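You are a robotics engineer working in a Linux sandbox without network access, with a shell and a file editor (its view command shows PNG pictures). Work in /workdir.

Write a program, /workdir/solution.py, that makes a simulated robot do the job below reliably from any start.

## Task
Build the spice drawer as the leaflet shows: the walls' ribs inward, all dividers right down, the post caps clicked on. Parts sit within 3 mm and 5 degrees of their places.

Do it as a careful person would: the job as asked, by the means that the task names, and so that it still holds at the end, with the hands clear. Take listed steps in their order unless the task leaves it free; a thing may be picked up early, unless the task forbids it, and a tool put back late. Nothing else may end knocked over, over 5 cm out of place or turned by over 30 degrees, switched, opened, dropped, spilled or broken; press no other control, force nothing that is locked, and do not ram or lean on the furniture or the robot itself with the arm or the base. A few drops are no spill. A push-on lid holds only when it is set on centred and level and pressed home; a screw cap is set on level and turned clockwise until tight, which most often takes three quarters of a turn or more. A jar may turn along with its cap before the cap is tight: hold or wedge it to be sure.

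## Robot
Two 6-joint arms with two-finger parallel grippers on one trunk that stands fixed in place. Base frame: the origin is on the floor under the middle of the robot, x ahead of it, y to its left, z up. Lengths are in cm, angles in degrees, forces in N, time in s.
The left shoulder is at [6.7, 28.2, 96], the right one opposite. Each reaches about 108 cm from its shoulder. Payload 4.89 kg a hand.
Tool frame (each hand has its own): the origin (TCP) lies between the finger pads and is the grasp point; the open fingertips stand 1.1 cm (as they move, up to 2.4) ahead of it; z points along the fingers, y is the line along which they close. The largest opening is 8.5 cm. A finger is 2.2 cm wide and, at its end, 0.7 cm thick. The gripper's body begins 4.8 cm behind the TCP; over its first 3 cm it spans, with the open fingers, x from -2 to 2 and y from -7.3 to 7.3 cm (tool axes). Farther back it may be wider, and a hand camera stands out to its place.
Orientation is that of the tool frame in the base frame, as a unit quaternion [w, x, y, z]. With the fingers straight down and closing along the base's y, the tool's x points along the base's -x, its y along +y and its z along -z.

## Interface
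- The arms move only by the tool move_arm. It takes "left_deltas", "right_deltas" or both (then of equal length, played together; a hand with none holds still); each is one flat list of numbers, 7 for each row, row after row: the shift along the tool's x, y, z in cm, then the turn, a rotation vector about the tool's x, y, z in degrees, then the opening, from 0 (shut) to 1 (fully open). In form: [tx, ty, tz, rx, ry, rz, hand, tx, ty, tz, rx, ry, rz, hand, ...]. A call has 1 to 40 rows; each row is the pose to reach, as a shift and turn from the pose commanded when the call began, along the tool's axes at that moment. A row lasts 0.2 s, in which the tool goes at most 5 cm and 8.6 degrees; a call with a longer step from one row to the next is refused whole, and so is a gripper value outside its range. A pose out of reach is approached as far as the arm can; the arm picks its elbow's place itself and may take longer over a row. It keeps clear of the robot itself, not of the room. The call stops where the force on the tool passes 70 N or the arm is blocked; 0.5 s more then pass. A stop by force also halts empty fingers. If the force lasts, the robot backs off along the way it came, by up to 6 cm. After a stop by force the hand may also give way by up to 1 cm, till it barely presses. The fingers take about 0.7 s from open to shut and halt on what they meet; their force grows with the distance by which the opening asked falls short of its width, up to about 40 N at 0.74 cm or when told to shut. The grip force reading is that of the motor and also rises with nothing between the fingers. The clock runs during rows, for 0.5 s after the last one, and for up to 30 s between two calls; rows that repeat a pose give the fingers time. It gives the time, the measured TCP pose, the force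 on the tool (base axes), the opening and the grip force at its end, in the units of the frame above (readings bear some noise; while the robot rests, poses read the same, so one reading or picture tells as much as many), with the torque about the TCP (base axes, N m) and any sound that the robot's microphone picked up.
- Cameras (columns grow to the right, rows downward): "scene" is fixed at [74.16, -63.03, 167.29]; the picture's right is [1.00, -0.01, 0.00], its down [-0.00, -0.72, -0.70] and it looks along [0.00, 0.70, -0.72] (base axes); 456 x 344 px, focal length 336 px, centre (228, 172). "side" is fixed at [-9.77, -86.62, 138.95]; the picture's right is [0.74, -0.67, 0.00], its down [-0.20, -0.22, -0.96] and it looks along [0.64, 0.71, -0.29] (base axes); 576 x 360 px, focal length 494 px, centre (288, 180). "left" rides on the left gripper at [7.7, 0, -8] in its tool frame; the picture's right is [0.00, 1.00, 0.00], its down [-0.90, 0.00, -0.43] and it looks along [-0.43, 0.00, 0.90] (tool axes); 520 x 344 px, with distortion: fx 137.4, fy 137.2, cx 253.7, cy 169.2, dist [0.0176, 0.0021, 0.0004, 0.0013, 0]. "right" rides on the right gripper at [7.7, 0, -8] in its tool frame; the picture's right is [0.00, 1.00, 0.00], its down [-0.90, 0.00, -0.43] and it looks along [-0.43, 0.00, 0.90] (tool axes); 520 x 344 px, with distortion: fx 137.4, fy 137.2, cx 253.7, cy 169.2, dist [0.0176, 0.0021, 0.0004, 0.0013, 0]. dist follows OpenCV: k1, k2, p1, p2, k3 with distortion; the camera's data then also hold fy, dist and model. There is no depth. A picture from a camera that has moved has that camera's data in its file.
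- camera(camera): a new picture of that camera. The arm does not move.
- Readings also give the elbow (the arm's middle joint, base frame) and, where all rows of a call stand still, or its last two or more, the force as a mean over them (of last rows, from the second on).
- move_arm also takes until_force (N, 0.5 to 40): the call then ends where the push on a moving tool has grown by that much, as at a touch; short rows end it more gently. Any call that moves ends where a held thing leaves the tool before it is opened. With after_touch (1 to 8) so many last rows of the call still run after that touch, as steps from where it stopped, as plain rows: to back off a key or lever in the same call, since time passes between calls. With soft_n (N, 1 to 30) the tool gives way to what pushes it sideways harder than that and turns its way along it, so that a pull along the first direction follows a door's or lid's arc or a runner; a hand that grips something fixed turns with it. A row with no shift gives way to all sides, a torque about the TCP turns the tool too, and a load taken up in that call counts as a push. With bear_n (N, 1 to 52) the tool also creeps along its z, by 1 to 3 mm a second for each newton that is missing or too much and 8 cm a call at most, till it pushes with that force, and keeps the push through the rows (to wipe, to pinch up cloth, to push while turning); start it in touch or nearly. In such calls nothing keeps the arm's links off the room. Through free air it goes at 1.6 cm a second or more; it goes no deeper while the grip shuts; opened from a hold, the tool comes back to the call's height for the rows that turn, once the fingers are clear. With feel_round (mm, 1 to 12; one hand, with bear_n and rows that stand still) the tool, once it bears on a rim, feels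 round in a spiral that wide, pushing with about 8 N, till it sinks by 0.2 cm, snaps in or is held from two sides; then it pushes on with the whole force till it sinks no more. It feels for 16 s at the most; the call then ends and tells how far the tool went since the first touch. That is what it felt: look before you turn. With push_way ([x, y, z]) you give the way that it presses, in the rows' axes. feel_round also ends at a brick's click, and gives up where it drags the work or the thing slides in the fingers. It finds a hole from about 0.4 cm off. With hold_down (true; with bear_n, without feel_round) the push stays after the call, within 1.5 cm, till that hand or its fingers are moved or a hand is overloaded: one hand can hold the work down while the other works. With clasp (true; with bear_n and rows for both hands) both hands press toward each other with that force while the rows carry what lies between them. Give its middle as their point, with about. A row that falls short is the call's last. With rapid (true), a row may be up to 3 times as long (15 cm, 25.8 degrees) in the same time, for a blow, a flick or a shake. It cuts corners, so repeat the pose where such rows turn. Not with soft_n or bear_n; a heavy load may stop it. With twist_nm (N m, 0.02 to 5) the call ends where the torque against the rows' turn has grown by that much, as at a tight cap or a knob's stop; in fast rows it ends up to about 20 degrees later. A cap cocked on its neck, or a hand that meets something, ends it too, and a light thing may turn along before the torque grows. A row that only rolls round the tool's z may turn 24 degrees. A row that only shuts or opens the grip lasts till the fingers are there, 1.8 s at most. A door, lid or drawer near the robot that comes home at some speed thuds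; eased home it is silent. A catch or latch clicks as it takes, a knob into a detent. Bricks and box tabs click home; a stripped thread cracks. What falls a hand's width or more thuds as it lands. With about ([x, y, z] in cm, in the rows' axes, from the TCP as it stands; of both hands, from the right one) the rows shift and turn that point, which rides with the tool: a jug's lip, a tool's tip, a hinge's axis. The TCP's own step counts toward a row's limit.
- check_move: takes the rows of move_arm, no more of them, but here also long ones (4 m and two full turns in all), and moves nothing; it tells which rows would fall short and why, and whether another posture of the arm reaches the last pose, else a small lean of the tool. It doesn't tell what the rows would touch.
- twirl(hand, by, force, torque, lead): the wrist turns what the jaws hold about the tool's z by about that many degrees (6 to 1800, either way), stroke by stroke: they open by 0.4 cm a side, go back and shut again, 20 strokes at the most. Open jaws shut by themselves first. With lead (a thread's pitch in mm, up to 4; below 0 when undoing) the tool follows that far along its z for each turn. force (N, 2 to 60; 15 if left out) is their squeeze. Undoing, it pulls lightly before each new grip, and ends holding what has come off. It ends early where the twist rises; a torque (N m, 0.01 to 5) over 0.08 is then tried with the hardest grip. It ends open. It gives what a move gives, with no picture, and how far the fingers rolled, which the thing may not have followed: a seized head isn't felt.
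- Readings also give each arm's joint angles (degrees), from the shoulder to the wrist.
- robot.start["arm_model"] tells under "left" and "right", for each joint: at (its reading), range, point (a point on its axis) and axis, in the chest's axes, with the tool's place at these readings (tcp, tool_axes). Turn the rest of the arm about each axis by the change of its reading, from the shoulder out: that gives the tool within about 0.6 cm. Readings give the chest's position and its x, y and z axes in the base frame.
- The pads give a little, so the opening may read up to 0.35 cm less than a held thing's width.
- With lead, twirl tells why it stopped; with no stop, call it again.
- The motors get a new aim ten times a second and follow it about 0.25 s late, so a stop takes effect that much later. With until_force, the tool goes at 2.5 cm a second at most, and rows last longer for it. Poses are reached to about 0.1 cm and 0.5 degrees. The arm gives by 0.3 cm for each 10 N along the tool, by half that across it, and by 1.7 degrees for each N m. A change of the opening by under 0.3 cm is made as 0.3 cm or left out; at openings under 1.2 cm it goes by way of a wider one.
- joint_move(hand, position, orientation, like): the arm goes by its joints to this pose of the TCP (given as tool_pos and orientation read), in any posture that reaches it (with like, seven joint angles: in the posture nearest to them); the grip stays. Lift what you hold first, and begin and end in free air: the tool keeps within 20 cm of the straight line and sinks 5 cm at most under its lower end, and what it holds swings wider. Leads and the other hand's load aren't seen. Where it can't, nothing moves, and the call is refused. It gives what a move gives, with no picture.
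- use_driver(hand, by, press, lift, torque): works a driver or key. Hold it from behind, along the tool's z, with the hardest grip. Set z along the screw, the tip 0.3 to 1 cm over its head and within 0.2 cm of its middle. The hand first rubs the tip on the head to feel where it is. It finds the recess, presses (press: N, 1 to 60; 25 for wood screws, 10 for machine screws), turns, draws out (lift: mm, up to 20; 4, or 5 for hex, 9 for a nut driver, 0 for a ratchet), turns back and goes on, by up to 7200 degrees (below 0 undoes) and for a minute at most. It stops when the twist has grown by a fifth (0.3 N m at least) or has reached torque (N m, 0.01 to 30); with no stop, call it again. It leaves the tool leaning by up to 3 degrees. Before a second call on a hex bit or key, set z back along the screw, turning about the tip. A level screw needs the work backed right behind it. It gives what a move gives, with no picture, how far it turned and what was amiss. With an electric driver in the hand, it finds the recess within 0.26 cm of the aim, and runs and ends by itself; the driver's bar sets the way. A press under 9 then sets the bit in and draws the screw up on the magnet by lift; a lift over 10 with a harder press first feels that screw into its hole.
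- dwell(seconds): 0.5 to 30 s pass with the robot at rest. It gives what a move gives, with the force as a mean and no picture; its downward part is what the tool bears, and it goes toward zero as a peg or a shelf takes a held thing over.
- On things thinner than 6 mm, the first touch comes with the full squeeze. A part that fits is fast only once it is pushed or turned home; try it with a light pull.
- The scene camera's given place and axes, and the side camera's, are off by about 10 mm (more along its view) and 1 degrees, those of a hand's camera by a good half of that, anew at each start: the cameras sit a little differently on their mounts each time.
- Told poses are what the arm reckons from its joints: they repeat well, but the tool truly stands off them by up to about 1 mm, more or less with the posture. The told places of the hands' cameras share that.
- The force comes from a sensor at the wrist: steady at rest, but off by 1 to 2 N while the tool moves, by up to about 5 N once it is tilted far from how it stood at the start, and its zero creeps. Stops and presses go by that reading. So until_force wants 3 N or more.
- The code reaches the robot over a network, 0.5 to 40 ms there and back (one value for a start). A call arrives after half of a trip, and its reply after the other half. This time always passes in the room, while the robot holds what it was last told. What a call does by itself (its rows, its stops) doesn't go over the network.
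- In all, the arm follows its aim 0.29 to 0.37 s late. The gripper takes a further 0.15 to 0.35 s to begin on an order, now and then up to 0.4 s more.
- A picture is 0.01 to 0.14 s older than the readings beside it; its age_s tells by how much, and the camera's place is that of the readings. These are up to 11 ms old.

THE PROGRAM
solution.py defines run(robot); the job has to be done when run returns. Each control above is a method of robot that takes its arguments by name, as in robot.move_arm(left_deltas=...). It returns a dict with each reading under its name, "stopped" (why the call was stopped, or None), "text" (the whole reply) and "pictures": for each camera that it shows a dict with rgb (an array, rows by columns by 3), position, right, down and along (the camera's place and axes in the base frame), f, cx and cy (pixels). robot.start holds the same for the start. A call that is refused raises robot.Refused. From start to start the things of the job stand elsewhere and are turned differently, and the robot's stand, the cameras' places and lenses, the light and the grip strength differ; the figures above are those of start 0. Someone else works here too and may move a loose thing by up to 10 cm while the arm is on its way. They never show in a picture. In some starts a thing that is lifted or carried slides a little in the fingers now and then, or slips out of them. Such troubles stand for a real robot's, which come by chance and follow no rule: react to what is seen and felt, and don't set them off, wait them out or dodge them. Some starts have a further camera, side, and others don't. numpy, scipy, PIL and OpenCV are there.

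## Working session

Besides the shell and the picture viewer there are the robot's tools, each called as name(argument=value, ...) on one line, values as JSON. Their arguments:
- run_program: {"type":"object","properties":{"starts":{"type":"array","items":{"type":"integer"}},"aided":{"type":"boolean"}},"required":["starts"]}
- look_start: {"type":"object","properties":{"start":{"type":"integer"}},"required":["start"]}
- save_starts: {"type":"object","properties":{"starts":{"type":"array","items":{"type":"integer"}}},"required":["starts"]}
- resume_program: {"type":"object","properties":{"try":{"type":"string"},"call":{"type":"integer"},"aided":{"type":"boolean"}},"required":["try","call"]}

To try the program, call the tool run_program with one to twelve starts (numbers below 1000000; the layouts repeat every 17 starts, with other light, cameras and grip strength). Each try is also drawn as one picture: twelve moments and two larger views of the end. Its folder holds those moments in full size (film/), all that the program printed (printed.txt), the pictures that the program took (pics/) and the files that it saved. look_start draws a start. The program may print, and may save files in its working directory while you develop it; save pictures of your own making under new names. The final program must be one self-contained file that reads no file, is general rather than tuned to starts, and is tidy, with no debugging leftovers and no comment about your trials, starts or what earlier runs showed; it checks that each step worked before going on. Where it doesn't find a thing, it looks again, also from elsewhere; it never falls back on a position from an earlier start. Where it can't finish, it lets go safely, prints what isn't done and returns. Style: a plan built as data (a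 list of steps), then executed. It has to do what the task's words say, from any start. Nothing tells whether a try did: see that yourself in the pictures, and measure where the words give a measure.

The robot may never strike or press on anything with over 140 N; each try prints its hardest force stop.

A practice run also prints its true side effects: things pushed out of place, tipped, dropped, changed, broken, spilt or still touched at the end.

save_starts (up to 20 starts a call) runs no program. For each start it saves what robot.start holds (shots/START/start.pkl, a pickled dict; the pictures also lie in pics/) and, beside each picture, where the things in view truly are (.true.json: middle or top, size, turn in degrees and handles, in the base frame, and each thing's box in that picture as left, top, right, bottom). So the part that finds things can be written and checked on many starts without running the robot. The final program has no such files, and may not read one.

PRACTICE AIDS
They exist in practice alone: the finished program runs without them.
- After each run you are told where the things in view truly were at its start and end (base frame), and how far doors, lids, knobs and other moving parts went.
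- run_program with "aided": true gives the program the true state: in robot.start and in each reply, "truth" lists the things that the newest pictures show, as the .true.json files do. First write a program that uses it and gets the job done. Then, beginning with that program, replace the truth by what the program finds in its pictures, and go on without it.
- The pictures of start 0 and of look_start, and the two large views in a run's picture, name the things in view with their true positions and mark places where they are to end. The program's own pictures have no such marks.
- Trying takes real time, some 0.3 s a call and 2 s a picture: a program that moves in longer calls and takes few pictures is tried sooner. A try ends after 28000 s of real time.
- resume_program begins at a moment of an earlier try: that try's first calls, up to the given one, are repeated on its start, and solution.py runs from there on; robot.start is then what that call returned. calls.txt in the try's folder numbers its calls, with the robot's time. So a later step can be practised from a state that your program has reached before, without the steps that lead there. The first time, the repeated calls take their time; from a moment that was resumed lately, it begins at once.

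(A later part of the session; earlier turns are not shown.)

```bash
cd /workdir; cat src/70_handling.py src/65_grasping.py
```

```text
# ---------------------------------------------------------------------------------- handling
# A place is a pose in the base's axes.

AWKWARD = 6
PARTED = 11

# How a part may have slid between the fingers, in tool axes.
SLIPS = np.concatenate([shift(z=1) @ turn(y=[-16, -12, -8, -4, 4, 8, 12, 16]) @ shift(z=-1),
                        shift(x=[-1, 1, 0, 0, 0], z=[0, 0, -1, 1, 2])])


class Handler(Scene):
    """Takes parts up and sets them down."""

    def costs(self, part, pose, grasps=None, without=()):
        """For each arm and grasp, the cost of taking the part from a pose or setting it there."""
        grasps, solids = grasps or GRASPS[part.kind], self.solids([part, *without])
        return np.array([grasps.costs(arm, pose, solids)[0] for arm in self.arms])

    def rests(self, part, count=40):
        """Free places on or beside the base where a part can be left for a while."""
        kind = part.kind
        x, y, yaw = grid(np.arange(-15, 7, 3), np.arange(-42, 43, 6), np.arange(0, 360, 45))
        level = np.where((abs(x) < 10) & (abs(y) < 13), 0, -1.6)
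        stance = shift(z=1.4) @ turn(y=90) @ shift(z=-3.5) if kind is POST else np.eye(4)
        places = shift(x, y, level) @ turn(z=yaw) @ stance
        places = places[(yaw < 360 / len(kind.spins)) | (kind is POST)]
        boxes = (shift(z=1.2) @ self.base.pose @ places)[:, None] @ kind.solids
        inland = spot(between(self.layout, boxes))[:, 0, 0] > -15.5
        places = places[inland & (clearance(boxes, self.solids([part])) > 1.15)]
        order = np.argsort(length(spot(places)) + self.random.uniform(0, 12, len(places)))
        return places[order[:count]]

    def scheme(self, part, place):
        """The arm, set of grasps and grasp that take a part up for a place, and the rest that
        it needs on the way for a new grip, if any. Where no hand can take it, the nearer arm
        comes with no grasps."""
        grasps = GRASPS[part.kind]
        taking = self.costs(part, part.pose) + grasps.flaws
        setting = self.costs(part, self.base.pose @ place)
        options = [(taking + setting, grasps, None)]
        if options[0][0].min() > AWKWARD and np.isfinite(taking.min()):
            for rest in self.rests(part):
                resting = self.costs(part, self.base.pose @ rest)
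                onward = (resting + grasps.flaws + setting).min() + 2
                options.append((taking + resting + onward, grasps, rest))
        if all(np.isinf(costs.min()) for costs, *_ in options):
            onward = np.minimum(setting.min(1, keepdims=True), AWKWARD)[::-1]
            options = [(self.costs(part, part.pose, grasps) + grasps.flaws + onward, grasps, None)
                       for grasps in RESCUES[part.kind]]
        costs, grasps, rest = min(options, key=lambda option: option[0].min())
        if np.isinf(costs.min()):
            return self.arms[int(part.middle[1] < 0)], None, None, None
        arm, grasp = np.unravel_index(costs.argmin(), costs.shape)
        return self.arms[arm], grasps, grasp, rest

    def graspable(self, part, pose, without=()):
        return any(np.isfinite(self.costs(part, pose, grasps, without).min())
                   for grasps in RESCUES[part.kind])

    def escapes(self, part):
        """The level ways, short ones first, that lead a part to where it can be gripped."""
        solids = self.solids([part])
        heading, distance = grid(range(0, 360, 30), (3, 5, 8, 12, 16))
        for way in spot(turn(z=heading) @ shift(x=distance)):
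            poses = shift(*np.linspace(0, way, 9).T) @ shift(z=0.3) @ part.pose
            room = clearance(poses[:, None] @ part.kind.solids, solids)
            x, y, _ = spot(between(self.layout, shift(*(part.middle + way))))
            if (room.min() > min(room[0], 0) - 0.15 and x > -15 and y < 42
                    and self.graspable(part, shift(*(0.8 * way)) @ part.pose)):
                yield way

    def drag(self, part):
        """Bears on a wedged part with a shut hand and draws it to where it can be gripped.
        Returns False if there is no way to do so."""
        solids, body = self.solids([part]), part.boxes[0]
        upmost = np.argmax(abs(unit(body[:3, :3].T)[:, 2]))
        crown = spot(body) + body[:3, upmost] * np.sign(body[2, upmost])
        tools = shift(*crown) @ shift(z=0.3) @ TAMPS
        for way in self.escapes(part):
            stages = shift(*np.linspace(0, way, 5).T)
            costs = np.array([sum(awkwardness(arm, stage @ tools, 0, solids, 3) for stage in stages)
                              for arm in self.arms]) + 20 * (1 + tools[:, 2, 2])
            if np.isfinite(costs.min()):
                break
        else:
            return False
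        arm, best = np.unravel_index(costs.argmin(), costs.shape)
        arm, tool = self.arms[arm], tools[best]
        arm.grip(0)
        self.travel(arm, tool @ shift(z=-4))
        self.make_way(arm, stages @ tool)
        arm.feel(tool @ shift(z=1.2), 4)
        if not arm.reply["stopped"]:
            raise Lost(f"a {part.kind.name} is not where it was")
        arm.wipe(way, 12)
        self.back_out(arm, 3)
        settle(part, loose_doubt(part), self.look(arm, [part], 3), solids, 2,
               between(part.pose, stages @ part.pose))
        return True

    def move_aside(self, part):
        """Takes a loose part to a rest."""
        rests = self.rests(part)
        if not len(rests):
            raise Trouble(f"there is no room to set a {part.kind.name} down")
        rest = min(rests, key=lambda rest: self.costs(part, self.base.pose @ rest).min())
        self.leave(self.fetch(part, rest), rest)

    def unwedge(self, part):
        """Makes room for the fingers at a part, by moving it or a loose neighbour."""
        if self.drag(part):
            return
        gaps = {other: clearance(part.boxes[None], other.boxes)[0] for other in self.parts}
        near = [other for other in sorted(gaps, key=gaps.get) if other is not part
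                and gaps[other] < 2.4 and self.graspable(other, other.pose)]
        for hindering in [[other] for other in near] + [near]:
            if hindering and self.graspable(part, part.pose, hindering):
                return self.move_aside(hindering[0])
        raise Lost(f"no hand can take a {part.kind.name} from where it lies")

    def locate(self, part, views):
        """Fits a loose part to new views of it."""
        others = self.solids([part])
        mark = settle(part, loose_doubt(part), views, others, 3)
        confirmed, shown = evidence(part, part.kind.outline, views[-1:], others)
        if mark < SEEN or confirmed < 0.2 * shown - 3:
            raise Lost(f"a {part.kind.name} is not where it was")
        part.pose = shift(z=max(WORKTOP - lowest(part.boxes), 0)) @ part.pose

    def inspect(self, arm, part, count=2, avoid=()):
        """Looks closely at a loose part to find its pose and which way up it is."""
        views = self.look(arm, [part], count, avoid=avoid)
        if part.kind is not CAP and not stands(part):
            settle(part, loose_doubt(part), views, self.solids([part]), 2, part.kind.flips)
        self.locate(part, views)
        if part.kind is CAP and upturned(part, views, self.solids([part])):
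            part.pose = part.pose @ CAP.flips[1]
        return views

    def clasp(self, arm, tool, width):
        """Moves in along the fingers and shuts them on something of that width."""
        arm.glide(arm.line(tool @ shift(z=-3), 0.4))
        if arm.feel(tool, 6, 0.15) > 0.35:
            raise Lost(f"the {arm.name} hand met something on its way in")
        opening = arm.opening
        arm.grip(0)
        if not max(width - 0.5, 0.3) < arm.gap < width + 0.3:
            arm.grip(opening)
            raise Lost(f"the {arm.name} hand missed its grip")

    def seize(self, arm, part, grasps, tool, views):
        """Grips a part with the tool at a pose in the part's axes."""
        arm.grip(grasps.opening)
        back = PARTED if self.other(arm).held else APPROACH
        self.travel(arm, part.pose @ tool @ shift(z=-back))
        self.locate(part, [*views, self.shoot(arm)])
        self.clasp(arm, part.pose @ tool, grasps.width)
        arm.held, arm.hold = part, np.linalg.inv(tool)

    def take(self, arm, part, grasps, grasp, views):
        solids = self.solids([part])
        spin = grasps.costs(arm, part.pose, solids)[1][grasp]
        self.seize(arm, part, grasps, spin @ grasps.tools[grasp], views)
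        if arm.feel(shift(z=headroom(part.kind, part.pose, solids)) @ arm.aim, 20, 0.2) > 0.5:
            raise Trouble(f"a {part.kind.name} is stuck")

    def meeting(self, giver, place):
        """A tool pose at which the other hand can take the held part over for a place, and that
        hand's pose in the part's axes."""
        part, taker = giver.held, self.other(giver)
        grasps, giving = GRASPS[part.kind], np.linalg.inv(giver.hold)
        tools, way = chain(part.kind.spins, grasps.tools), shift(z=np.linspace(0, -PARTED, 4))
        setting = grasps.costs(taker, self.base.pose @ place, self.solids([part]))[0]
        room = clearance(tools[:, None] @ chain(way, hand_boxes(grasps.opening)),
                         chain(giving, way, hand_boxes(giver.gap)))
        costs = np.resize(np.minimum(setting, 2 * AWKWARD) + grasps.flaws, len(tools))
        costs += np.where(room > 0.2, 2 / np.maximum(room, 0.2), np.inf)

        middles = self.random.uniform((-13, -10, 12), (-3, 10, 24), (6000, 3))
        turns = Rotation.random(len(middles), 0).as_rotvec(degrees=True)
        poses = self.layout @ from_twist(np.c_[middles, turns]) @ shift(z=-part.kind.height / 2)
        poses = poses[np.isfinite(giver.strain(poses[:, None] @ giving @ way).max(1))]
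        for tool in tools[np.argsort(costs)[:min(60, np.isfinite(costs).sum())]]:
            out, into = poses[:, None] @ giving @ way, poses[:, None] @ tool @ way
            strain = (giver.strain(out) + taker.strain(into)).max(1) + 0.05 * poses[:, 2, 3]
            for k in np.argsort(strain)[:min(30, np.isfinite(strain).sum())]:
                apart = clearance(taker.sweep(into[k], WIDEST)[:, :4],
                                  np.concatenate(giver.sweep(out[k], WIDEST)), 5)
                rooms = self.room(giver, out[k], alone=True), self.room(taker, into[k], alone=True)
                if np.min(rooms) > 2 and apart.min() > 4:
                    return out[k, 0], tool
        raise NoWay(f"the hands cannot meet to pass a {part.kind.name}")

    def hand_over(self, giver, place):
        """Passes the held part to the other hand, in a grip for the place. Returns that arm."""
        part, taker = giver.held, self.other(giver)
        for _ in range(3):
            pose, tool = self.meeting(giver, place)
            self.park(taker)
            self.travel(giver, pose)
            views = self.inspect(taker, part, 3, giver.boxes())
            before, giver.hold = giver.hold, between(giver.pose, part.pose)
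            if length(to_twist(between(before, giver.hold))[3:]) < 15:
                self.seize(taker, part, GRASPS[part.kind], tool, views)
                self.let_go(giver, PARTED)
                self.park(giver)
                return taker
        raise Trouble(f"it is not clear which way up a {part.kind.name} is")

    def fetch(self, part, place):
        """Takes a part up with a grip that suits the place. Returns the arm."""
        for _ in range(6):
            self.sought = part
            views = self.inspect(self.scheme(part, place)[0], part)
            arm, grasps, grasp, rest = self.scheme(part, place)
            if not grasps:
                self.unwedge(part)
                continue
            self.take(arm, part, grasps, grasp, views)
            if rest is not None:
                self.leave(arm, rest)
                continue
            if grasps is not GRASPS[part.kind] or np.isinf(self.aim_at(arm, place)[1]):
                arm = self.hand_over(arm, place)
            if np.isfinite(self.aim_at(arm, place)[1]):
                return arm
            self.put_aside(arm)
        raise Trouble(f"no good grip on a {part.kind.name} was found")

    def aim_at(self, arm, place):
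        """The place as the held part is best turned for it, that turn's cost and the headroom."""
        part = arm.held
        places, solids = place @ part.kind.spins, self.solids([part])
        rise = headroom(part.kind, self.base.pose @ place, solids)
        costs = awkwardness(arm, self.tool_at(arm, places), GRASPS[part.kind].opening, solids, rise)
        return places[costs.argmin()], costs.min(), rise

    def tool_at(self, arm, place):
        return self.base.pose @ place @ np.linalg.inv(arm.hold)

    def hover(self, arm, place):
        """Holds the part over a place and measures it against the base with both cameras.
        Returns the place as the part is turned for it, and the height."""
        part = arm.held
        for _ in range(3):
            place, cost, rise = self.aim_at(arm, place)
            if np.isinf(cost):
                raise Trouble(f"the grip on a {part.kind.name} does not suit its place")
            tools = shift(z=[rise, rise / 2, 0]) @ self.tool_at(arm, place)
            way = self.sweep(arm, np.array([*tools, tools[-1] @ shift(z=-APPROACH)]))
            self.travel(arm, tools[0])
            views = self.look(self.other(arm), [part, self.base], 2, [self.shoot(arm)],
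                              np.concatenate(way))
            slips = between(arm.hold, SLIPS @ arm.hold)
            if self.measure(part, HELD_DOUBT, views, slips) < SEEN / 2:
                raise Lost(f"a {part.kind.name} is not where it was gripped")
            arm.hold = between(arm.pose, part.pose)
            miss = to_twist(between(tools[-1], self.tool_at(arm, place)))
            if length(miss[:3]) < 1 and length(miss[3:]) < 4:
                return place, rise
        raise Trouble(f"a {part.kind.name} does not hold still in the fingers")

    def measure(self, part, doubt, views, moves):
        """Fits a part and the base together, so that their offset comes out precisely. Returns
        the quality of the part's fit."""
        self.find_frame(views)
        reconsider(part, doubt, views, self.solids([part]), 5, moves)
        doubts = {part: doubt, self.base: FLAT_DOUBT}
        for view in views[1:]:
            view.mount = Thing(None, view.mount.pose)
            doubts[view.mount] = SWAY_DOUBT
        refine(doubts, views, self.solids([part, self.base]), (2, 1.5, 1.5))
        return quality(part, views, self.solids([part]))

    def let_go(self, arm, back=APPROACH):
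        arm.held = None
        arm.grip(min(arm.gap + 1, WIDEST))
        arm.feel(arm.aim @ shift(z=-back), 10, 0.3)

    def leave(self, arm, rest):
        """Sets the held part down at a rest."""
        rest = self.hover(arm, rest)[0]
        tool = self.tool_at(arm, rest)
        arm.glide(arm.line(shift(z=1.5) @ tool, 0.3))
        if arm.feel(shift(z=-0.3) @ tool, 4) > 0.8:
            raise Trouble("something is in the way of a part being set down")
        arm.held.pose = self.base.pose @ rest
        self.let_go(arm)

    def put_aside(self, arm):
        """Gets rid of the held part: at a rest, or else straight down till it touches."""
        rests = self.rests(arm.held)
        costs = np.array([self.aim_at(arm, rest)[1] for rest in rests])
        for rest in rests[np.argsort(costs)[:2]]:
            try:
                return self.leave(arm, rest)
            except Trouble:
                if not arm.held:
                    raise
        arm.feel(shift(z=WORKTOP - lowest(arm.held.boxes)) @ arm.aim, 4, 0.2)
        return self.let_go(arm)

    def free_hands(self):
        for arm in self.arms:
            if not arm.held and arm.opening < arm.gap - 0.3:
                arm.grip(min(arm.gap + 1.5, WIDEST))
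            if arm.held or arm.aim[2, 3] < WORKTOP + 18:
                self.back_out(arm)
        for arm in self.arms:
            if arm.held:
                self.put_aside(arm)
        for arm in sorted(self.arms, key=lambda arm: -arm.aim[2, 3]):
            self.park(arm)
# ---------------------------------------------------------------------------------- grasping

APPROACH = 5.5

# Poses of the shut hand over a point that it presses on, with the lowest edge of its tips there.
TAMPS = chain(turn(z=np.arange(0, 360, 30)),
              [turn(y=tilt) @ shift(x=-np.sign(tilt)) for tilt in range(-45, 46, 15)],
              DOWN @ shift(z=-fingertip(0)))


def headroom(kind, pose, solids):
    """How far a part has to rise from a pose to be clear of the solids."""
    rises = np.arange(2.5, 10.1, 0.5)
    clear = clearance(shift(z=rises)[:, None] @ pose @ kind.solids, solids) > 0.95
    return rises[np.argmax(clear)]


def awkwardness(arm, tools, opening, solids, rise):
    """For each tool pose, how hard it is to come in along the fingers and to rise from there."""
    ways = [*(tools @ shift(z=-back) for back in np.linspace(0, APPROACH, 4)),
            *(shift(z=up) @ tools for up in np.linspace(rise, 0, 3, endpoint=False))]
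    angles, reached = arm.posture(np.array(ways))
    cost = np.where(reached.all(0), 8 * np.maximum(0.65 - angles[..., 2].min(0), 0), np.inf)
    margins = np.r_[[0.5] * 4, [0] * 8, [0.3] * 4][:, None, None]
    for way in ways:
        left = np.isfinite(cost)
        if left.any():
            room = clearance(swollen(arm.sweep(way[left], opening), margins), solids, 0.5)
            cost[left] += np.where(room > 0.1, 0.2 / np.maximum(room, 0.1) - 0.4, np.inf)
    return cost


def pinches(x, z, tilt, width, push=0):
    """Tool poses that bring the fingertips, shut on a width along y, to points of the xz plane."""
    return shift(x, 0, z) @ turn(y=tilt) @ DOWN @ shift(z=push - fingertip(width))


class Grasps:
    """Tool poses, in a part's axes, that grip it by one width, and what speaks against each."""

    def __init__(self, kind, width, sides, tools, flaws):
        self.kind, self.width, self.opening = kind, width, width + 1
        self.tools = chain(sides, tools)
        self.flaws = np.resize(flaws, len(self.tools))

    def costs(self, arm, pose, solids):
        """For each grasp, its cost with the part at a pose and the best spin of the part."""
        spins = self.kind.spins
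        costs = awkwardness(arm, chain(pose, spins, self.tools), self.opening,
                            np.concatenate([solids, pose @ self.kind.solids]),
                            headroom(self.kind, pose, solids)).reshape(len(spins), -1)
        return costs.min(0), spins[costs.argmin(0)]


def building_grasps(kind):
    """The grasps by which a part can be built in."""
    if kind is POST:
        z, push, tilt = grid((5.8, 4.9, 4, 3, 2, 1.2, 0.4), (1, 0.3, -0.45), range(-120, 121, 15))
        x, flaws = 0, abs(tilt) / 60 + (1 - push) ** 2 + abs(z - 4.5) / 4
    elif kind is CAP:
        tilt, lift = grid(range(-48, 49, 6), (0.3, 0.55))
        x, push = -np.sin(np.radians(tilt)), 0
        z, flaws = lift + 1.1 * abs(x), abs(tilt) / 30 + 6 * (lift - 0.3)
    else:
        x, depth, tilt = grid(np.arange(-3, 4) * 2.91, (2.9, 1.8), range(-48, 49, 8))
        z, push = kind.height - depth, 0
        flaws = abs(tilt) / 30 + (x / 5.8) ** 2 + 2.9 - depth
    return Grasps(kind, kind.width, kind.flips[::2], pinches(x, z, tilt, kind.width, push), flaws)


def rescue_grasps(kind):
    """Further sets of grasps, by which a fallen part is taken up for the other hand."""
    usual = GRASPS[kind]
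    upturned = Grasps(kind, kind.width, kind.flips[1], usual.tools, usual.flaws)
    if kind is POST:
        return [usual, upturned]
    if kind is CAP:
        tilt = np.r_[-120:-59:15, 60:121:15]
        by_rim = Grasps(kind, kind.width, np.eye(4), pinches(0, 0.6, tilt, kind.width, 0.4), 1)
        return [usual, upturned, by_rim]
    x, tilt = grid(np.arange(-5, 6) * 2.1, range(-45, 46, 15))
    flaws = abs(tilt) / 20 + (x / 6) ** 2
    by_brim = Grasps(kind, kind.width, chain(kind.flips[:2], turn(z=[0, 180])),
                     pinches(x, kind.height - 1.2, tilt, kind.width), flaws + 2)
    sides = chain(shift(z=kind.height / 2), turn(x=[90, -90]), turn(z=[0, 180]))
    z = 0.13 - kind.width / 2 + 1.1 * abs(np.sin(np.radians(tilt)))
    rolls = np.array([0, -14, 14])
    rolled = turn(x=rolls) @ shift(z=-0.9 * kind.height / 2 * abs(np.sin(np.radians(rolls))))
    by_edges = Grasps(kind, kind.height, sides, chain(rolled, pinches(x, z, tilt, kind.height)),
                      np.add.outer(abs(rolls) / 4, flaws).ravel())
    return [usual, upturned, by_brim, by_edges]


GRASPS = {kind: building_grasps(kind) for kind in HOMES}
RESCUES = {kind: rescue_grasps(kind) for kind in HOMES}
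```

```bash
cd /workdir; cat src/40_vision.py
```

```text
# ------------------------------------------------------------------------------------ vision

def squares(v):
    """The six distinct products of a vector's components."""
    return v[..., [0, 1, 2, 0, 0, 1]] * v[..., [0, 1, 2, 1, 2, 2]]


class View:
    """An undistorted picture of a hand camera, with the arms that stood in it."""

    def __init__(self, picture, arm, arms):
        u, _, v = np.linalg.svd(np.array([picture[k] for k in ("right", "down", "along")]))
        self.told = arm.bias @ frame(*(u @ v), np.array(picture["position"], float))
        self.mount, self.arms = arm.mount, arms
        self.lens = np.array([[picture["f"], 0, picture["cx"]],
                              [0, picture["fy"], picture["cy"]], [0, 0, 1]])
        rgb = np.asarray(picture["rgb"], np.float32)
        maps = cv2.initUndistortRectifyMap(self.lens, np.array(picture["dist"], float), None,
                                           self.lens, rgb.shape[1::-1], cv2.CV_32FC1)
        self.image = cv2.remap(rgb, *maps, cv2.INTER_CUBIC, borderMode=cv2.BORDER_REPLICATE)
        self.filled = cv2.erode(cv2.remap(np.ones_like(maps[0]), *maps, cv2.INTER_NEAREST),
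                                np.ones((7, 7)), borderValue=0)
        steps = length(self.image[2:] - self.image[:-2]) / 2
        self.faint = 1.5 + 1.5 * np.percentile(steps, 30)

    @property
    def pose(self):
        return self.told @ self.mount.pose

    def project(self, points):
        scaled = carry(np.linalg.inv(self.pose), points) @ self.lens.T
        return np.where(scaled[..., 2:] > 1, scaled[..., :2] / np.maximum(scaled[..., 2:], 1), -9)

    def rays(self, pixels):
        to_room = self.pose[:3, :3] @ np.linalg.inv(self.lens)
        return unit(vector(pixels[..., 0], pixels[..., 1], 1) @ to_room.T)

    def segments(self):
        """The long straight edges in the picture, each as the rays to its two ends."""
        grey = np.sqrt(255 * self.image.clip(0, 255).mean(-1)).astype(np.uint8)
        ends = cv2.createLineSegmentDetector().detect(grey)[0]
        ends = np.reshape([] if ends is None else ends, (-1, 2, 2))
        return self.rays(ends[length(ends[:, 0] - ends[:, 1]) > 20])

    @staticmethod
    def sample(image, pixels, how=cv2.INTER_LINEAR):
        return cv2.remap(image, pixels.astype(np.float32), None, how)

    def shows(self, points, directions, solids):
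        """Which of these edge points are in sight."""
        if not len(points):
            return np.zeros(0, bool)
        eye = spot(self.pose)
        seen = ((self.sample(self.filled, self.project(points)[None])[0] > 0.5)
                & (abs(dot(unit(points - eye), directions)) < 0.96))
        seen[seen] = ~screened(eye, points[seen], np.concatenate([self.arms, solids]))
        return seen

    def slant(self, points, directions):
        """Where edge points lie in the picture, which way the edge and its normal run there,
        and by how many pixels the edge moves for each cm."""
        pixels = self.project(points)
        rates = (self.project(points[:, None] + 0.01 * np.eye(3)) - pixels[:, None]) / 0.01
        along = unit((directions[:, :, None] * rates).sum(1))
        across = along[:, ::-1] * (-1, 1)
        return pixels, along, across, dot(rates, across[:, None])

    def match(self, points, directions, reach):
        """Seeks the picture's edge beside each edge point. Gives the offset in pixels, how sure
        the match is, and the rates of slant."""
        pixels, along, across, rates = self.slant(points, directions)
        steps = np.arange(-reach - 1, reach + 1.1, 0.5)
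        line = pixels[:, None] + steps[:, None] * across[:, None]
        strips = [self.sample(self.image, line + k * along[:, None], cv2.INTER_CUBIC)
                  for k in (-1, 0, 1)]
        profile = sum(strips) / 3
        slope = length(profile[:, 2:] - profile[:, :-2])
        skew = length(strips[2] - strips[0])[:, 2:-2] / 2
        left, middle, right = slope[:, :-2], slope[:, 1:-1], slope[:, 2:]
        sure = np.maximum(middle - 2 * skew - self.faint / 2, 0)
        sure = sure / (sure + self.faint * reach ** 2 / 2.25) * (middle >= left) * (middle > right)
        best = np.arange(len(points)), (sure * np.exp(-(steps[2:-2] / reach) ** 2)).argmax(1)
        bulge = np.minimum(left - 2 * middle + right, -1e-6)[best]
        offset = steps[2:-2][best[1]] + np.clip((left - right)[best] / bulge, -1, 1) / 4
        return offset, sure[best], rates

    def edge_tensors(self, blur, known):
        """For each pixel, a quadratic form that tells how well a direction in space runs along
        the picture's edge there. The edges of the arms and of known solids are left out."""
        smooth = cv2.GaussianBlur(self.image, (0, 0), 0.7)
        dy, dx = np.gradient(smooth, axis=(0, 1))
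        slope = np.sqrt(dot(dx, dx) + dot(dy, dy))
        angle = np.arctan2(2 * dot(dx, dy), dot(dx, dx) - dot(dy, dy)) / 2
        pixels = np.dstack(np.indices(slope.shape)[::-1])
        across = np.dstack([np.cos(angle), np.sin(angle)])
        crest = ((slope >= self.sample(slope, pixels + across))
                 & (slope >= self.sample(slope, pixels - across))
                 & (slope > self.faint) & (self.filled > 0))
        rays = self.rays(pixels[crest])
        normals = unit(np.cross(rays, self.rays(pixels[crest] + across[crest, ::-1] * (-1, 1))))
        eye = spot(self.pose)
        hits = eye + 99 * rays * first_hits(eye, eye + 99 * rays, swollen(known, 0.15))[:, None]
        weight = ((1 - self.faint / slope[crest]) * ~near_edges(hits, known, 0.2)
                  * ~screened(eye, eye + 22 * rays, swollen(self.arms, 0.3)))
        tensors = np.zeros((*slope.shape, 6), np.float32)
        tensors[crest] = weight[:, None] * (squares(np.cross(normals, rays)) - squares(normals))
        return cv2.GaussianBlur(tensors, (0, 0), blur) * 2.5 * blur


def leverage(pose, points, rates):
    """The pixels by which edges move for each cm and degree of a twist of the pose."""
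    rates = rates @ pose[:3, :3]
    return np.hstack([rates, np.radians(np.cross(carry(np.linalg.inv(pose), points), rates))])


def sightings(pose, edges, view, solids, reach):
    points, directions = placed(edges, pose)
    seen = view.shows(points, directions, solids)
    if not seen.any():
        return points[seen], np.zeros(0), np.zeros(0), points[seen]
    return points[seen], *view.match(points[seen], directions[seen], reach)


def refine(doubts, views, others, reaches=(3, 2, 1.5)):
    """Fits the poses of parts and camera mounts to the pictures' edges. Doubts gives, for each
    of them, how far it may be off along and about its own axes. Others may hide them."""
    things = list(doubts)
    parts = [thing for thing in things if thing.kind]
    first = np.array([thing.pose for thing in things])
    stiffness = np.concatenate([doubts[thing] for thing in things]) ** -2.0
    for reach in reaches:
        solids = np.concatenate([others, *(part.boxes for part in parts)])
        found = []
        for view in views:
            for part in parts:
                points, offset, sure, rates = sightings(part.pose, part.kind.edges, view,
                                                        solids, reach)
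                levers = np.zeros((len(points), len(things), 6))
                levers[:, things.index(part)] = leverage(part.pose, points, rates)
                if view.mount in doubts:
                    levers[:, things.index(view.mount)] = -leverage(view.pose, points, rates)
                found.append((levers.reshape(-1, 6 * len(things)), offset, sure))
        levers, offset, sure = (np.concatenate(column) for column in zip(*found))
        moved = to_twist(between(first, np.array([thing.pose for thing in things]))).ravel()
        step = np.zeros(len(moved))
        for softness in (0.6, 0.4, 0.3, 0.25, 0.2):
            weight = 2 * sure / (1 + ((offset - levers @ step) / (softness * reach)) ** 2)
            step = np.linalg.solve(levers.T * weight @ levers + np.diag(stiffness),
                                   levers.T * weight @ offset - stiffness * moved)
        for thing, twist in zip(things, step.reshape(-1, 6)):
            thing.pose = thing.pose @ from_twist(twist)


def evidence(part, edges, views, others):
    """How many of the part's edge points the pictures confirm, and how many they show."""
    solids = np.concatenate([others, part.boxes])
    found = [sightings(part.pose, edges, view, solids, 1.5) for view in views]
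    return (sum(sure @ np.exp(-(offset / 0.9) ** 2) for _, offset, sure, _ in found),
            sum(len(points) for points, *_ in found))


def agreement(part, edges, views, others):
    confirmed, shown = evidence(part, edges, views, others)
    return confirmed / (shown + 10) / part.kind.contrast


def quality(part, views, others):
    """The confirmed share of a part's edges, or of a plate's outline where that is clearer."""
    return max(agreement(part, edges, views, others)
               for edges in (part.kind.edges, part.kind.outline)[:1 + part.kind.plate])


def novelty(part, views, others):
    """The share of a part's outline that the pictures confirm and no other solid explains. A
    small part needs edges that run in two ways, as any long line would confirm one of them."""
    solids, sums = np.concatenate([others, part.boxes]), np.zeros((2, 2))
    for view in views:
        points, offset, sure, rates = sightings(part.pose, part.kind.outline, view, solids, 1.5)
        new = sure * np.exp(-(offset / 0.9) ** 2) * ~near_edges(points, others, 0.7)
        for row, weights in zip(sums, (new, np.ones(len(new)))):
            row += weights.sum(), 2 * np.linalg.eigvalsh(unit(rates).T * weights @ unit(rates))[1]
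    share, crosswise = sums[0] / (sums[1] + (50 if part.kind.plate else 25))
    return (share if part.kind.plate else np.cbrt(share ** 2 * crosswise)) / part.kind.contrast


def settle(part, doubt, views, others, tries, moves=np.eye(4)):
    """Fits a part from first guesses around each of the moves and keeps the best fit. Returns
    its quality."""
    scatter = np.random.default_rng(0).uniform(-1, 1, (tries, 6)) * doubt
    scatter *= np.linspace(0, 1.5, tries)[:, None] ** 0.5
    fits = [Thing(part.kind, pose) for pose in chain(part.pose, moves, from_twist(scatter))]
    for fit in fits:
        refine({fit: doubt}, views, others, (5, 3, 2, 1.5))
    counts = np.array([evidence(fit, part.kind.edges, views, others) for fit in fits])
    part.pose = fits[np.argmax(counts @ (1, -0.25))].pose
    refine({part: doubt}, views, others, (1.5, 1.5))
    return quality(part, views, others)


def reconsider(part, doubt, views, others, tries, moves):
    """Fits a part where it is thought to be, unless it fits clearly better after one of the
    moves. Returns the quality of the fit."""
    rival = Thing(part.kind, part.pose)
    mark = settle(part, doubt, views, others, tries)
    better = settle(rival, doubt, views, others, 1, moves)
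    if better > 1.15 * mark:
        part.pose, mark = rival.pose, better
    return mark


def right_colour(kind, poses, views, others=NOTHING):
    """For each pose, whether the colour seen there suits the kind: wood, or else grey, which is
    dark but for the posts."""
    crown = shift(x=np.linspace(-0.3, 0.3, 5) * kind.length, z=kind.height - 0.2)
    points = spot(poses[:, None] @ (shift(z=np.arange(2, 7)) if kind is POST else crown))
    shown, suited = 0, 0
    for view in views if len(poses) else ():
        red, _, blue = np.moveaxis(view.sample(view.image, view.project(points)), -1, 0)
        seen = view.shows(points.reshape(-1, 3), 0 * UP, others).reshape(red.shape)
        wood = red - blue > 0.12 * (red + blue + 20)
        suits = wood if kind.wooden else ~wood & ((red + blue < 300) | (kind is POST))
        shown, suited = shown + seen.sum(1), suited + (seen & suits).sum(1)
    return np.broadcast_to(suited > (0.15 if kind is POST else 0.4) * shown, len(poses))


def upturned(cap, views, others):
    """Whether the dark hole shows on the face of a cap that is taken for its top."""
    vote = 0
    for view in views:
        facing = unit(spot(view.pose) - cap.middle) @ cap.pose[:3, 2]
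        hole, ring = (carry(cap.pose, rim(radius, 1.22 * (facing > 0), 12)[:, :3])
                      for radius in (0.15, 0.85))
        if abs(facing) > 0.45 and view.shows(hole, 0 * UP, others).all():
            inner, outer = view.sample(view.image, view.project(np.array([hole, ring]))).mean(-1)
            vote += facing * (0.72 - inner.mean() / max(np.median(outer), 1))
    return vote > 0


class EdgeField:
    """The edges of several pictures, cast back into the space over a patch of the worktop."""

    def __init__(self, views, low, high, pitch=0.25, blur=1.0, known=NOTHING):
        self.views, self.pitch = views, pitch
        self.tensors = [view.edge_tensors(blur, known) for view in views]
        self.xs, self.ys = (np.arange(a, b, pitch) for a, b in zip(low, high))
        self.layers = {}

    def layer(self, level):
        if level not in self.layers:
            grid = vector(self.xs[:, None], self.ys, WORKTOP + level * self.pitch)
            self.layers[level] = sum(view.sample(tensors, view.project(grid))
                                     for view, tensors in zip(self.views, self.tensors))
        return self.layers[level]

    def response(self, kind, attitude):
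        """How well the pictures bear out a part in this attitude at each spot of the patch."""
        part = Thing(kind, attitude)
        points, directions = placed(kind.outline, attitude)
        eyes = part.middle + spot(turn(z=np.arange(6) * 60) @ shift(12, 0, 22))
        shown = np.mean([~screened(eye, points, part.boxes) for eye in eyes], 0) ** 2
        cells = np.round((points - WORKTOP * UP) / self.pitch).astype(int)
        forms = (squares(directions) * (1, 1, 1, 2, 2, 2)).astype(np.float32)
        margin, size = abs(cells[:, :2]).max(), (len(self.xs), len(self.ys))
        total, fields = np.zeros(np.add(size, 2 * margin), np.float32), {}
        for (i, j, level), form, share in zip(cells, forms, shown):
            if share > 0.2:
                key = (level, *form.round(2))
                if key not in fields:
                    fields[key] = self.layer(level) @ form
                total[margin - i:margin - i + size[0], margin - j:margin - j + size[1]] += (
                    np.float32(share) * fields[key])
        return total[margin:-margin, margin:-margin] / shown[shown > 0.2].sum()

    def candidates(self, kind, attitudes, count, spacing=1.0):
        """The likeliest poses of a part, best first."""
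        best = np.full((len(self.xs), len(self.ys)), -9, np.float32)
        choice = np.zeros(best.shape, int)
        for k, attitude in enumerate(attitudes):
            response = self.response(kind, attitude)
            choice[response > best] = k
            best = np.maximum(best, response)
        window = np.ones((2 * round(spacing / self.pitch) + 1,) * 2)
        i, j = np.nonzero(best >= cv2.dilate(best, window))
        order = np.argsort(-best[i, j])[:count]
        i, j = i[order], j[order]
        return shift(self.xs[i], self.ys[j]) @ attitudes[choice[i, j]]

    def support(self, points, directions):
        """For rows of edge points, how well the pictures bear each row out."""
        forms, total = squares(directions) * (1, 1, 1, 2, 2, 2), 0
        for view, tensors in zip(self.views, self.tensors):
            total += np.maximum(dot(view.sample(tensors, view.project(points)), forms), 0).mean(-1)
        return total

    def lines(self, count):
        """The straight edges in space that most views agree on, best first, each as a pose at
        its middle with x along it."""
        segments = [view.segments() for view in self.views]
        eyes = np.repeat([spot(view.pose) for view in self.views], list(map(len, segments)), 0)
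        rays = np.concatenate(segments)
        normals = unit(np.cross(rays[:, 0], rays[:, 1]))
        depth = dot(normals, eyes - eyes[:, None])[..., None] / (
            np.einsum("jk,iek->ije", normals, rays) + 1e-9)
        ends = eyes[:, None, None] + depth[..., None] * rays[:, None]
        low, high = (self.xs[0], self.ys[0], WORKTOP - 1), (self.xs[-1], self.ys[-1], WORKTOP + 20)
        good = ((ends > low) & (ends < high) & (depth[..., None] > 5)).all((2, 3))
        i, j = np.nonzero(np.triu(good & good.T & (abs(normals @ normals.T) < 0.97)))
        ends = np.concatenate([ends[i, j], ends[j, i]], 1)
        along = unit(np.cross(normals[i], normals[j]))
        places = dot(ends, along[:, None])
        spans = np.ptp(places, axis=1)
        overlap = abs(places[:, 0] - places[:, 1]) + abs(places[:, 2] - places[:, 3]) - spans
        keep = (overlap > 4) & (spans < 40)
        middles, along, spans = ends[keep].mean(1), along[keep], spans[keep]
        votes = []
        for view, own in zip(self.views, segments):
            toward = middles - spot(view.pose)
            planes = unit(np.cross(toward, along))
            agree = (abs(planes @ own[:, 0].T) < 0.008) & (abs(planes @ own[:, 1].T) < 0.008)
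            cone = np.cos(np.arctan(0.6 * spans / length(toward)))
            near = unit(toward) @ unit(own.sum(1)).T > cone[:, None]
            votes.append(sparse.csr_array(agree & near))
        votes, found = sparse.hstack(votes, "csr"), []
        weights = length(rays[:, 0] - rays[:, 1]) ** 0.5
        for _ in range(min(count, len(spans))):
            k = np.argmax(votes @ weights)
            weights[votes[[k]].indices] = 0
            across = unit(np.cross(UP, along[k]))
            found.append(frame(along[k], across, np.cross(along[k], across), middles[k]))
        return np.reshape(found, (-1, 4, 4))

    def plates(self, kind, lines):
        """The likeliest poses of a plate that has one of the lines for a long edge."""
        def best(poses):
            axes = poses[:, :3, :3].swapaxes(1, 2)
            points = kind.outline[:, :3] @ axes + spot(poses)[:, None]
            return poses[self.support(points, kind.outline[:, 3:] @ axes).argmax()]

        rolls = chain(turn(x=np.arange(0, 360, 3)), shift(y=[-kind.width / 2, kind.width / 2]))
        slides = shift(x=np.arange(-12, 12.1, 0.3))
        poses = np.reshape([best(best(line @ rolls) @ slides) for line in lines], (-1, 4, 4))
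        return poses @ kind.flips[1 * (poses[:, 2, 2] < 0)]
```

```bash
cd /workdir; cat src/30_arm.py src/50_cell.py
```

```text
# --------------------------------------------------------------------------------------- arms
# A posture is (azimuth, shoulder, elbow, pitch, lean, roll) in radians.

UPPER_ARM, FOREARM, WRIST_SIDE, WRIST_OUT, HAND = 42.5, 39.2, 13.3, 10.0, 24.2
WIDEST = 8.5
STIFFNESS = 20
UP = vector(z=1)
DOWN = turn(y=180)
CAMERA = shift(7.7, 0, -8) @ turn(y=-25.43) @ turn(z=90)


def fingertip(gap):
    """How far the fingertips stand ahead of the TCP."""
    return np.sqrt(5.75 ** 2 - (gap / 2 - 0.55) ** 2) - 3.3


def hand_boxes(gap):
    """The hand in tool axes; the first four boxes are the fingers."""
    tip, half = fingertip(gap), gap / 2
    halves = np.array([box(1.1, (half, half + 0.85), (tip - 1, tip)),
                       box(1.1, (half, half + 1.3), (tip - 3.8, tip - 1)),
                       box(1.6, (half, half + 3), (tip - 5.8, tip - 3.7)),
                       box(2, (0, 4.4 + 0.68 * half), (-6.5, min(tip - 5.8, -3.8)))])
    return np.array([*(side @ one for one in halves for side in turn(z=[0, 180])),
                     box(2, 6.4 + 0.21 * half, (-10, -6.3)),
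                     box(4, 4, (-31, -7.8)),
                     box((3, 10.5), 2.4, (-12.8, -7.2)),
                     box((-5.7, -3), 2.6, (-12.8, -7.8))])


def effort(poses):
    """The rows at full speed from the first pose to each later one."""
    steps = to_twist(between(poses[:-1], poses[1:]))
    rows = np.maximum(length(steps[:, :3]) / 4.5, length(steps[:, 3:]) / 7.8)
    return np.r_[0, np.cumsum(rows + 1e-9)]


def eased(poses, pace):
    """Shares of the way along the poses, one a row, that start and end gently."""
    rows = effort(poses) / pace
    count = np.arange(1, np.ceil(rows[-1] + 2) + 1)
    speed = np.minimum(np.minimum(count, count[::-1]) / 3, 1)
    return np.interp(np.cumsum(speed) / speed.sum() * rows[-1], rows,
                     np.linspace(0, 1, len(poses)))


class Arm:
    def __init__(self, robot, name):
        self.robot, self.name = robot, name
        self.side = 1 if name == "left" else -1
        self.shoulder = vector(6, 42 * self.side, 96)
        self.reply, self.bias = robot.start, np.eye(4)
        self.aim = self.pose
        self.opening = min(self.gap, WIDEST)
        self.mount = Thing(None, np.eye(4))
        self.held = self.hold = self.view = None
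        self.clicks = 0

    @property
    def pose(self):
        w, x, y, z = self.reply[f"{self.name}_orientation"]
        axes = Rotation.from_quat([x, y, z, w]).as_matrix()
        return self.bias @ frame(*axes.T, np.array(self.reply[f"{self.name}_tool_pos"], float))

    @property
    def gap(self):
        return float(self.reply[f"{self.name}_finger_gap"])

    @property
    def pitch(self):
        """By how much a load on one end of the held part turns it off its aim."""
        return to_twist(between(self.aim @ self.hold, self.pose @ self.hold))[4]

    def posture(self, poses):
        """The postures for tool poses, and whether each is within reach and range."""
        x, y, z = (poses[..., :3, k] for k in range(3))
        wrist = spot(poses) - HAND * z - self.shoulder
        radius = np.maximum(length(wrist[..., :2]), WRIST_SIDE)
        azimuth = (np.arctan2(wrist[..., 1], wrist[..., 0])
                   + self.side * np.arcsin(WRIST_SIDE / radius))
        ahead = vector(np.cos(azimuth), np.sin(azimuth))
        pitch = np.arctan2(dot(z, ahead), -z[..., 2])
        out = ahead * np.cos(pitch)[..., None] + UP * np.sin(pitch)[..., None]
        u, v = dot(wrist - WRIST_OUT * out, ahead), (wrist - WRIST_OUT * out)[..., 2]
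        bend = (u * u + v * v - UPPER_ARM ** 2 - FOREARM ** 2) / (2 * UPPER_ARM * FOREARM)
        elbow = np.arccos(np.clip(bend, -1, 1))
        lift = np.arctan2(u, v) - np.arctan2(FOREARM * np.sin(elbow),
                                             UPPER_ARM + FOREARM * np.cos(elbow))
        lean = np.arcsin(np.clip(dot(z, np.cross(UP, ahead)), -1, 1))
        roll = np.arctan2(-dot(y, out), -dot(x, out))
        angles = np.stack([azimuth, lift, elbow, pitch, lean, roll], -1)
        low, high = np.radians([(-80, -60, 14, -75, -68, -171), (80, 100, 150, 100, 68, 171)])
        return angles, ((angles > low) & (angles < high)).all(-1) & (wrist[..., 0] > 22)

    def strain(self, poses):
        """How far the wrist is bent for tool poses; infinite where the arm cannot get."""
        angles, reached = self.posture(poses)
        return np.where(reached, dot(angles[..., 3:] ** 2, (1, 1.5, 0.2)), np.inf)

    def skeleton(self, angles):
        """For postures, the tool's poses and the boxes of the arm's links."""
        azimuth, lift, elbow, pitch, lean, roll = np.degrees(np.moveaxis(angles, -1, 0))
        inward = -self.side
        upper = shift(*self.shoulder) @ turn(z=azimuth) @ turn(y=lift)
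        fore = upper @ shift(z=UPPER_ARM) @ turn(y=elbow)
        wrist = fore @ shift(0, inward * WRIST_SIDE, FOREARM) @ turn(y=-lift - elbow - pitch)
        tool = wrist @ shift(x=WRIST_OUT) @ turn(x=lean) @ DOWN @ turn(z=-roll) @ shift(z=HAND)
        links = [upper @ box(6.5, (inward * 6, inward * 21), (-6, UPPER_ARM + 6.5)),
                 fore @ box(5.5, 7, (-6, FOREARM + 4.5)),
                 wrist @ box(4.8, (-inward * WRIST_SIDE, 0), 4.8),
                 wrist @ box((-6, WRIST_OUT), 4.8, 4.8)]
        return tool, np.stack(links, -3)

    def sweep(self, poses, gap):
        """The boxes of the arm and hand at each of the tool poses."""
        links = self.skeleton(self.posture(poses)[0])[1]
        return np.concatenate([links, poses[:, None] @ hand_boxes(gap)], 1)

    def boxes(self):
        return self.sweep(self.pose[None], self.gap)[0]

    def play(self, poses, **options):
        """Runs through the tool poses, one a row. Returns False if the call was stopped."""
        for first in range(0, len(poses), 40):
            batch = poses[first:first + 40]
            rows = np.c_[to_twist(between(self.aim, batch)), [self.opening / WIDEST] * len(batch)]
            try:
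                self.reply = self.robot.move_arm(
                    **{f"{self.name}_deltas": rows.ravel().tolist()}, **options)
            except self.robot.Refused as refusal:
                raise Trouble(f"a move was refused: {refusal}") from refusal
            self.aim = self.pose if self.reply["stopped"] else batch[-1]
            self.clicks += len(re.findall(r"heard:.*(snap|click)", self.reply["text"]))
            if self.held:
                self.held.pose = self.pose @ self.hold
                if self.gap < 0.3 or "left the tool" in str(self.reply["stopped"]):
                    name, self.held = self.held.kind.name, None
                    raise Lost(f"a {name} slipped out of the {self.name} hand")
            if self.reply["stopped"]:
                return False
        return True

    def glide(self, poses):
        """Plays a way through free air, and checks that the tool came to its end."""
        done = self.play(np.array([*poses, poses[-1]]))
        miss = to_twist(between(self.aim, self.pose))
        close = length(miss[:3]) < 0.3 and length(miss[3:]) < 1
        self.aim = self.aim @ from_twist(0.4 * miss) if close else self.pose
        if not done or length(miss[:3]) > 1 or length(miss[3:]) > 2.5:
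            raise Trouble(f"the {self.name} arm was held up")

    def line(self, goal, pace):
        """The rows of a straight way to the goal."""
        shares = eased(np.array([self.aim, goal]), pace)
        return self.aim @ from_twist(shares[:, None] * to_twist(between(self.aim, goal)))

    def feel(self, goal, force, pace=0.1):
        """Goes straight toward the goal till the push grows by force. Returns the way left."""
        start, way = self.aim, to_twist(between(self.aim, goal))
        if not self.play(self.line(goal, pace), until_force=force):
            gone = spot(between(start, self.pose))
            self.aim = start @ from_twist(way * dot(gone, way[:3]) / dot(way[:3], way[:3]))
        return length(spot(goal) - spot(self.pose))

    def grip(self, opening):
        if opening != self.opening:
            self.opening = opening
            self.play(np.array([self.aim] * 3))

    def wipe(self, way, force):
        """From a touch, goes a level way while it bears down with this force."""
        rows = self.line(shift(*way) @ self.aim, 0.08)
        self.play(np.array([self.aim] * 3 + [*rows]), bear_n=force,
                  push_way=(-UP @ self.aim[:3, :3]).tolist())
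        self.aim = self.pose

    def press(self, force):
        """From a touch, bears down with about this force and eases off again. Returns the
        tool's pose under the load."""
        rows = shift(z=np.linspace(0, -force / STIFFNESS, 2 + round(force / 6))) @ self.aim
        self.play(np.array([*rows[1:], rows[-1]]))
        loaded = self.pose
        self.play(self.line(shift(z=loaded[2, 3] - rows[0][2, 3]) @ rows[0], 0.15))
        return loaded
# ------------------------------------------------------------------------------------ moving

class Cell:
    """The robot and what it knows to stand around it."""

    def __init__(self, robot):
        self.robot = robot
        self.arms = [Arm(robot, "left"), Arm(robot, "right")]
        self.parts, self.base, self.layout = [], None, None
        self.fixed = np.array([box((50, 150), 200, (0, WORKTOP + 10)),
                               box((75, 150), 200, (WORKTOP + 50, 250))])
        self.random = np.random.default_rng(0)

    def other(self, arm):
        return self.arms[self.arms[0] is arm]

    def solids(self, without=()):
        things = [thing for thing in (self.base, *self.parts) if thing and thing not in without]
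        return np.concatenate([self.fixed, *(thing.boxes for thing in things)])

    def sweep(self, arm, poses):
        """The boxes of the arm, its hand and its load at each of the tool poses."""
        if not arm.held:
            return arm.sweep(poses, arm.opening)
        load = poses[:, None] @ arm.hold @ arm.held.kind.solids
        return np.concatenate([arm.sweep(poses, arm.gap), load], 1)

    def room(self, arm, poses, alone=False):
        """The arm's distance from everything else at each pose; -1 where it cannot get."""
        others = [self.solids([arm.held])]
        if not alone:
            others.append(swollen(self.other(arm).boxes(), 1.5))
        free = clearance(self.sweep(arm, poses), np.concatenate(others))
        return np.where(arm.posture(poses)[1], free, -1)

    def park(self, arm):
        berth = shift(48, 50 * arm.side, WORKTOP + 26) @ turn(y=-15) @ DOWN
        if length(spot(arm.aim) - spot(berth)) > 1:
            self.follow_route(arm, berth)

    def make_way(self, arm, poses):
        """Parks the other arm if it is idle and stands where this one is going."""
        other = self.other(arm)
        if not other.held and clearance(self.sweep(arm, poses), other.boxes(), 5).min() < 4:
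            self.park(other)

    def waypoints(self, arm, ends, count):
        """Free poses above, behind and between the two ends of a way."""
        backs, ups = grid((0, -4, -10), (3, 6, 9, 13))
        near = [*chain(shift(backs, 0, ups), ends), *chain(ends, shift(z=[-4, -9]))]
        first, last = arm.posture(ends)[0]
        shares = self.random.uniform(-0.4, 1.4, (count, 1)).clip(0, 1)
        angles = first + shares * (last - first)
        angles[:, 3:5] *= self.random.uniform(0, 1.2, (count, 1)).clip(0, 1)
        back, up = (-4, 14) if arm.held and count < 100 else (-20, 24)
        offsets = self.random.uniform((back, -12, -3), (4, 12, up), (count, 3))
        poses = np.concatenate([near, shift(*offsets.T) @ arm.skeleton(angles)[0]])
        if arm.held:
            x, y, _ = spot(between(self.layout, poses @ arm.hold)).T
            inland = (x > min(x[0] - 1, -15)) & (abs(y) < max(abs(y[0]) + 1, 42))
            poses = poses[inland]
        return poses[self.room(arm, poses) > 0.5]

    def route(self, arm, goal, count):
        """The rows of a free way to the goal through a roadmap, or None."""
        ends = np.array([arm.aim, goal])
        nodes = np.concatenate([ends, self.waypoints(arm, ends, count)]) if count else ends
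        angles, slack = arm.posture(nodes)[0], self.room(arm, ends) - 0.15
        cost = 2 + np.maximum(length(spot(nodes)[:, None] - spot(nodes)) / 4.5,
                              length(angles[:, None, 3:] - angles[:, 3:]) * 7.3)

        def leg(i, j, shares):
            return arm.skeleton(angles[i] + shares[:, None] * (angles[j] - angles[i]))[0]

        def passable(i, j):
            poses = leg(i, j, np.linspace(0, 1, int(4 * cost[i, j])))
            away = length(spot(poses)[:, None] - spot(ends))
            return (self.room(arm, poses) > np.minimum((slack + 0.1 * away).min(1), 1.5)).all()

        checked = set()
        for _ in range(4 * count + 1):
            before = shortest_path(cost, indices=1, return_predecessors=True)[1]
            if before[0] < 0:
                return None
            legs = [(0, before[0])]
            while legs[-1][1] != 1:
                legs.append((legs[-1][1], before[legs[-1][1]]))
            for i, j in legs:
                if (i, j) not in checked and not passable(i, j):
                    cost[i, j] = cost[j, i] = np.inf
                    break
                checked.add((i, j))
            else:
                pace, fine = 0.75 if arm.held else 1, np.linspace(0, 1, 40)
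                return np.concatenate([leg(i, j, eased(leg(i, j, fine), pace)) for i, j in legs])
        return None

    def follow_route(self, arm, goal, counts=(0, 30, 100, 250, 400)):
        for count in counts if self.room(arm, goal[None])[0] > 0 else ():
            rows = self.route(arm, goal, count)
            if rows is not None:
                return arm.glide(rows)
        raise NoWay(f"the {arm.name} arm has no free way")

    def travel(self, arm, goal, **options):
        """Takes the tool through free air to the goal, with the other arm out of the way."""
        first, last = arm.posture(np.array([arm.aim, goal]))[0]
        poses = arm.skeleton(np.linspace(first, last, 8))[0]
        self.make_way(arm, chain(shift(z=[0, 6]), poses))
        try:
            self.follow_route(arm, goal, **options)
        except NoWay:
            if self.other(arm).held:
                raise
            self.park(self.other(arm))
            self.follow_route(arm, goal, **options)

    def back_out(self, arm, distance=5):
        """Draws the hand straight back or up, whichever leaves it more room."""
        steps = np.linspace(0.2, 1, 5) * distance
        ways = [arm.aim @ shift(z=-steps), shift(z=steps) @ arm.aim,
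                shift(-0.5 * steps, 0, steps) @ arm.aim, shift(x=-steps) @ arm.aim]
        rooms = np.array([self.room(arm, way) for way in ways])
        way = ways[np.argmax(rooms.mean(1) + 3 * rooms.min(1) - np.arange(4) * 0.3)]
        arm.feel(way[-1], 25)
```

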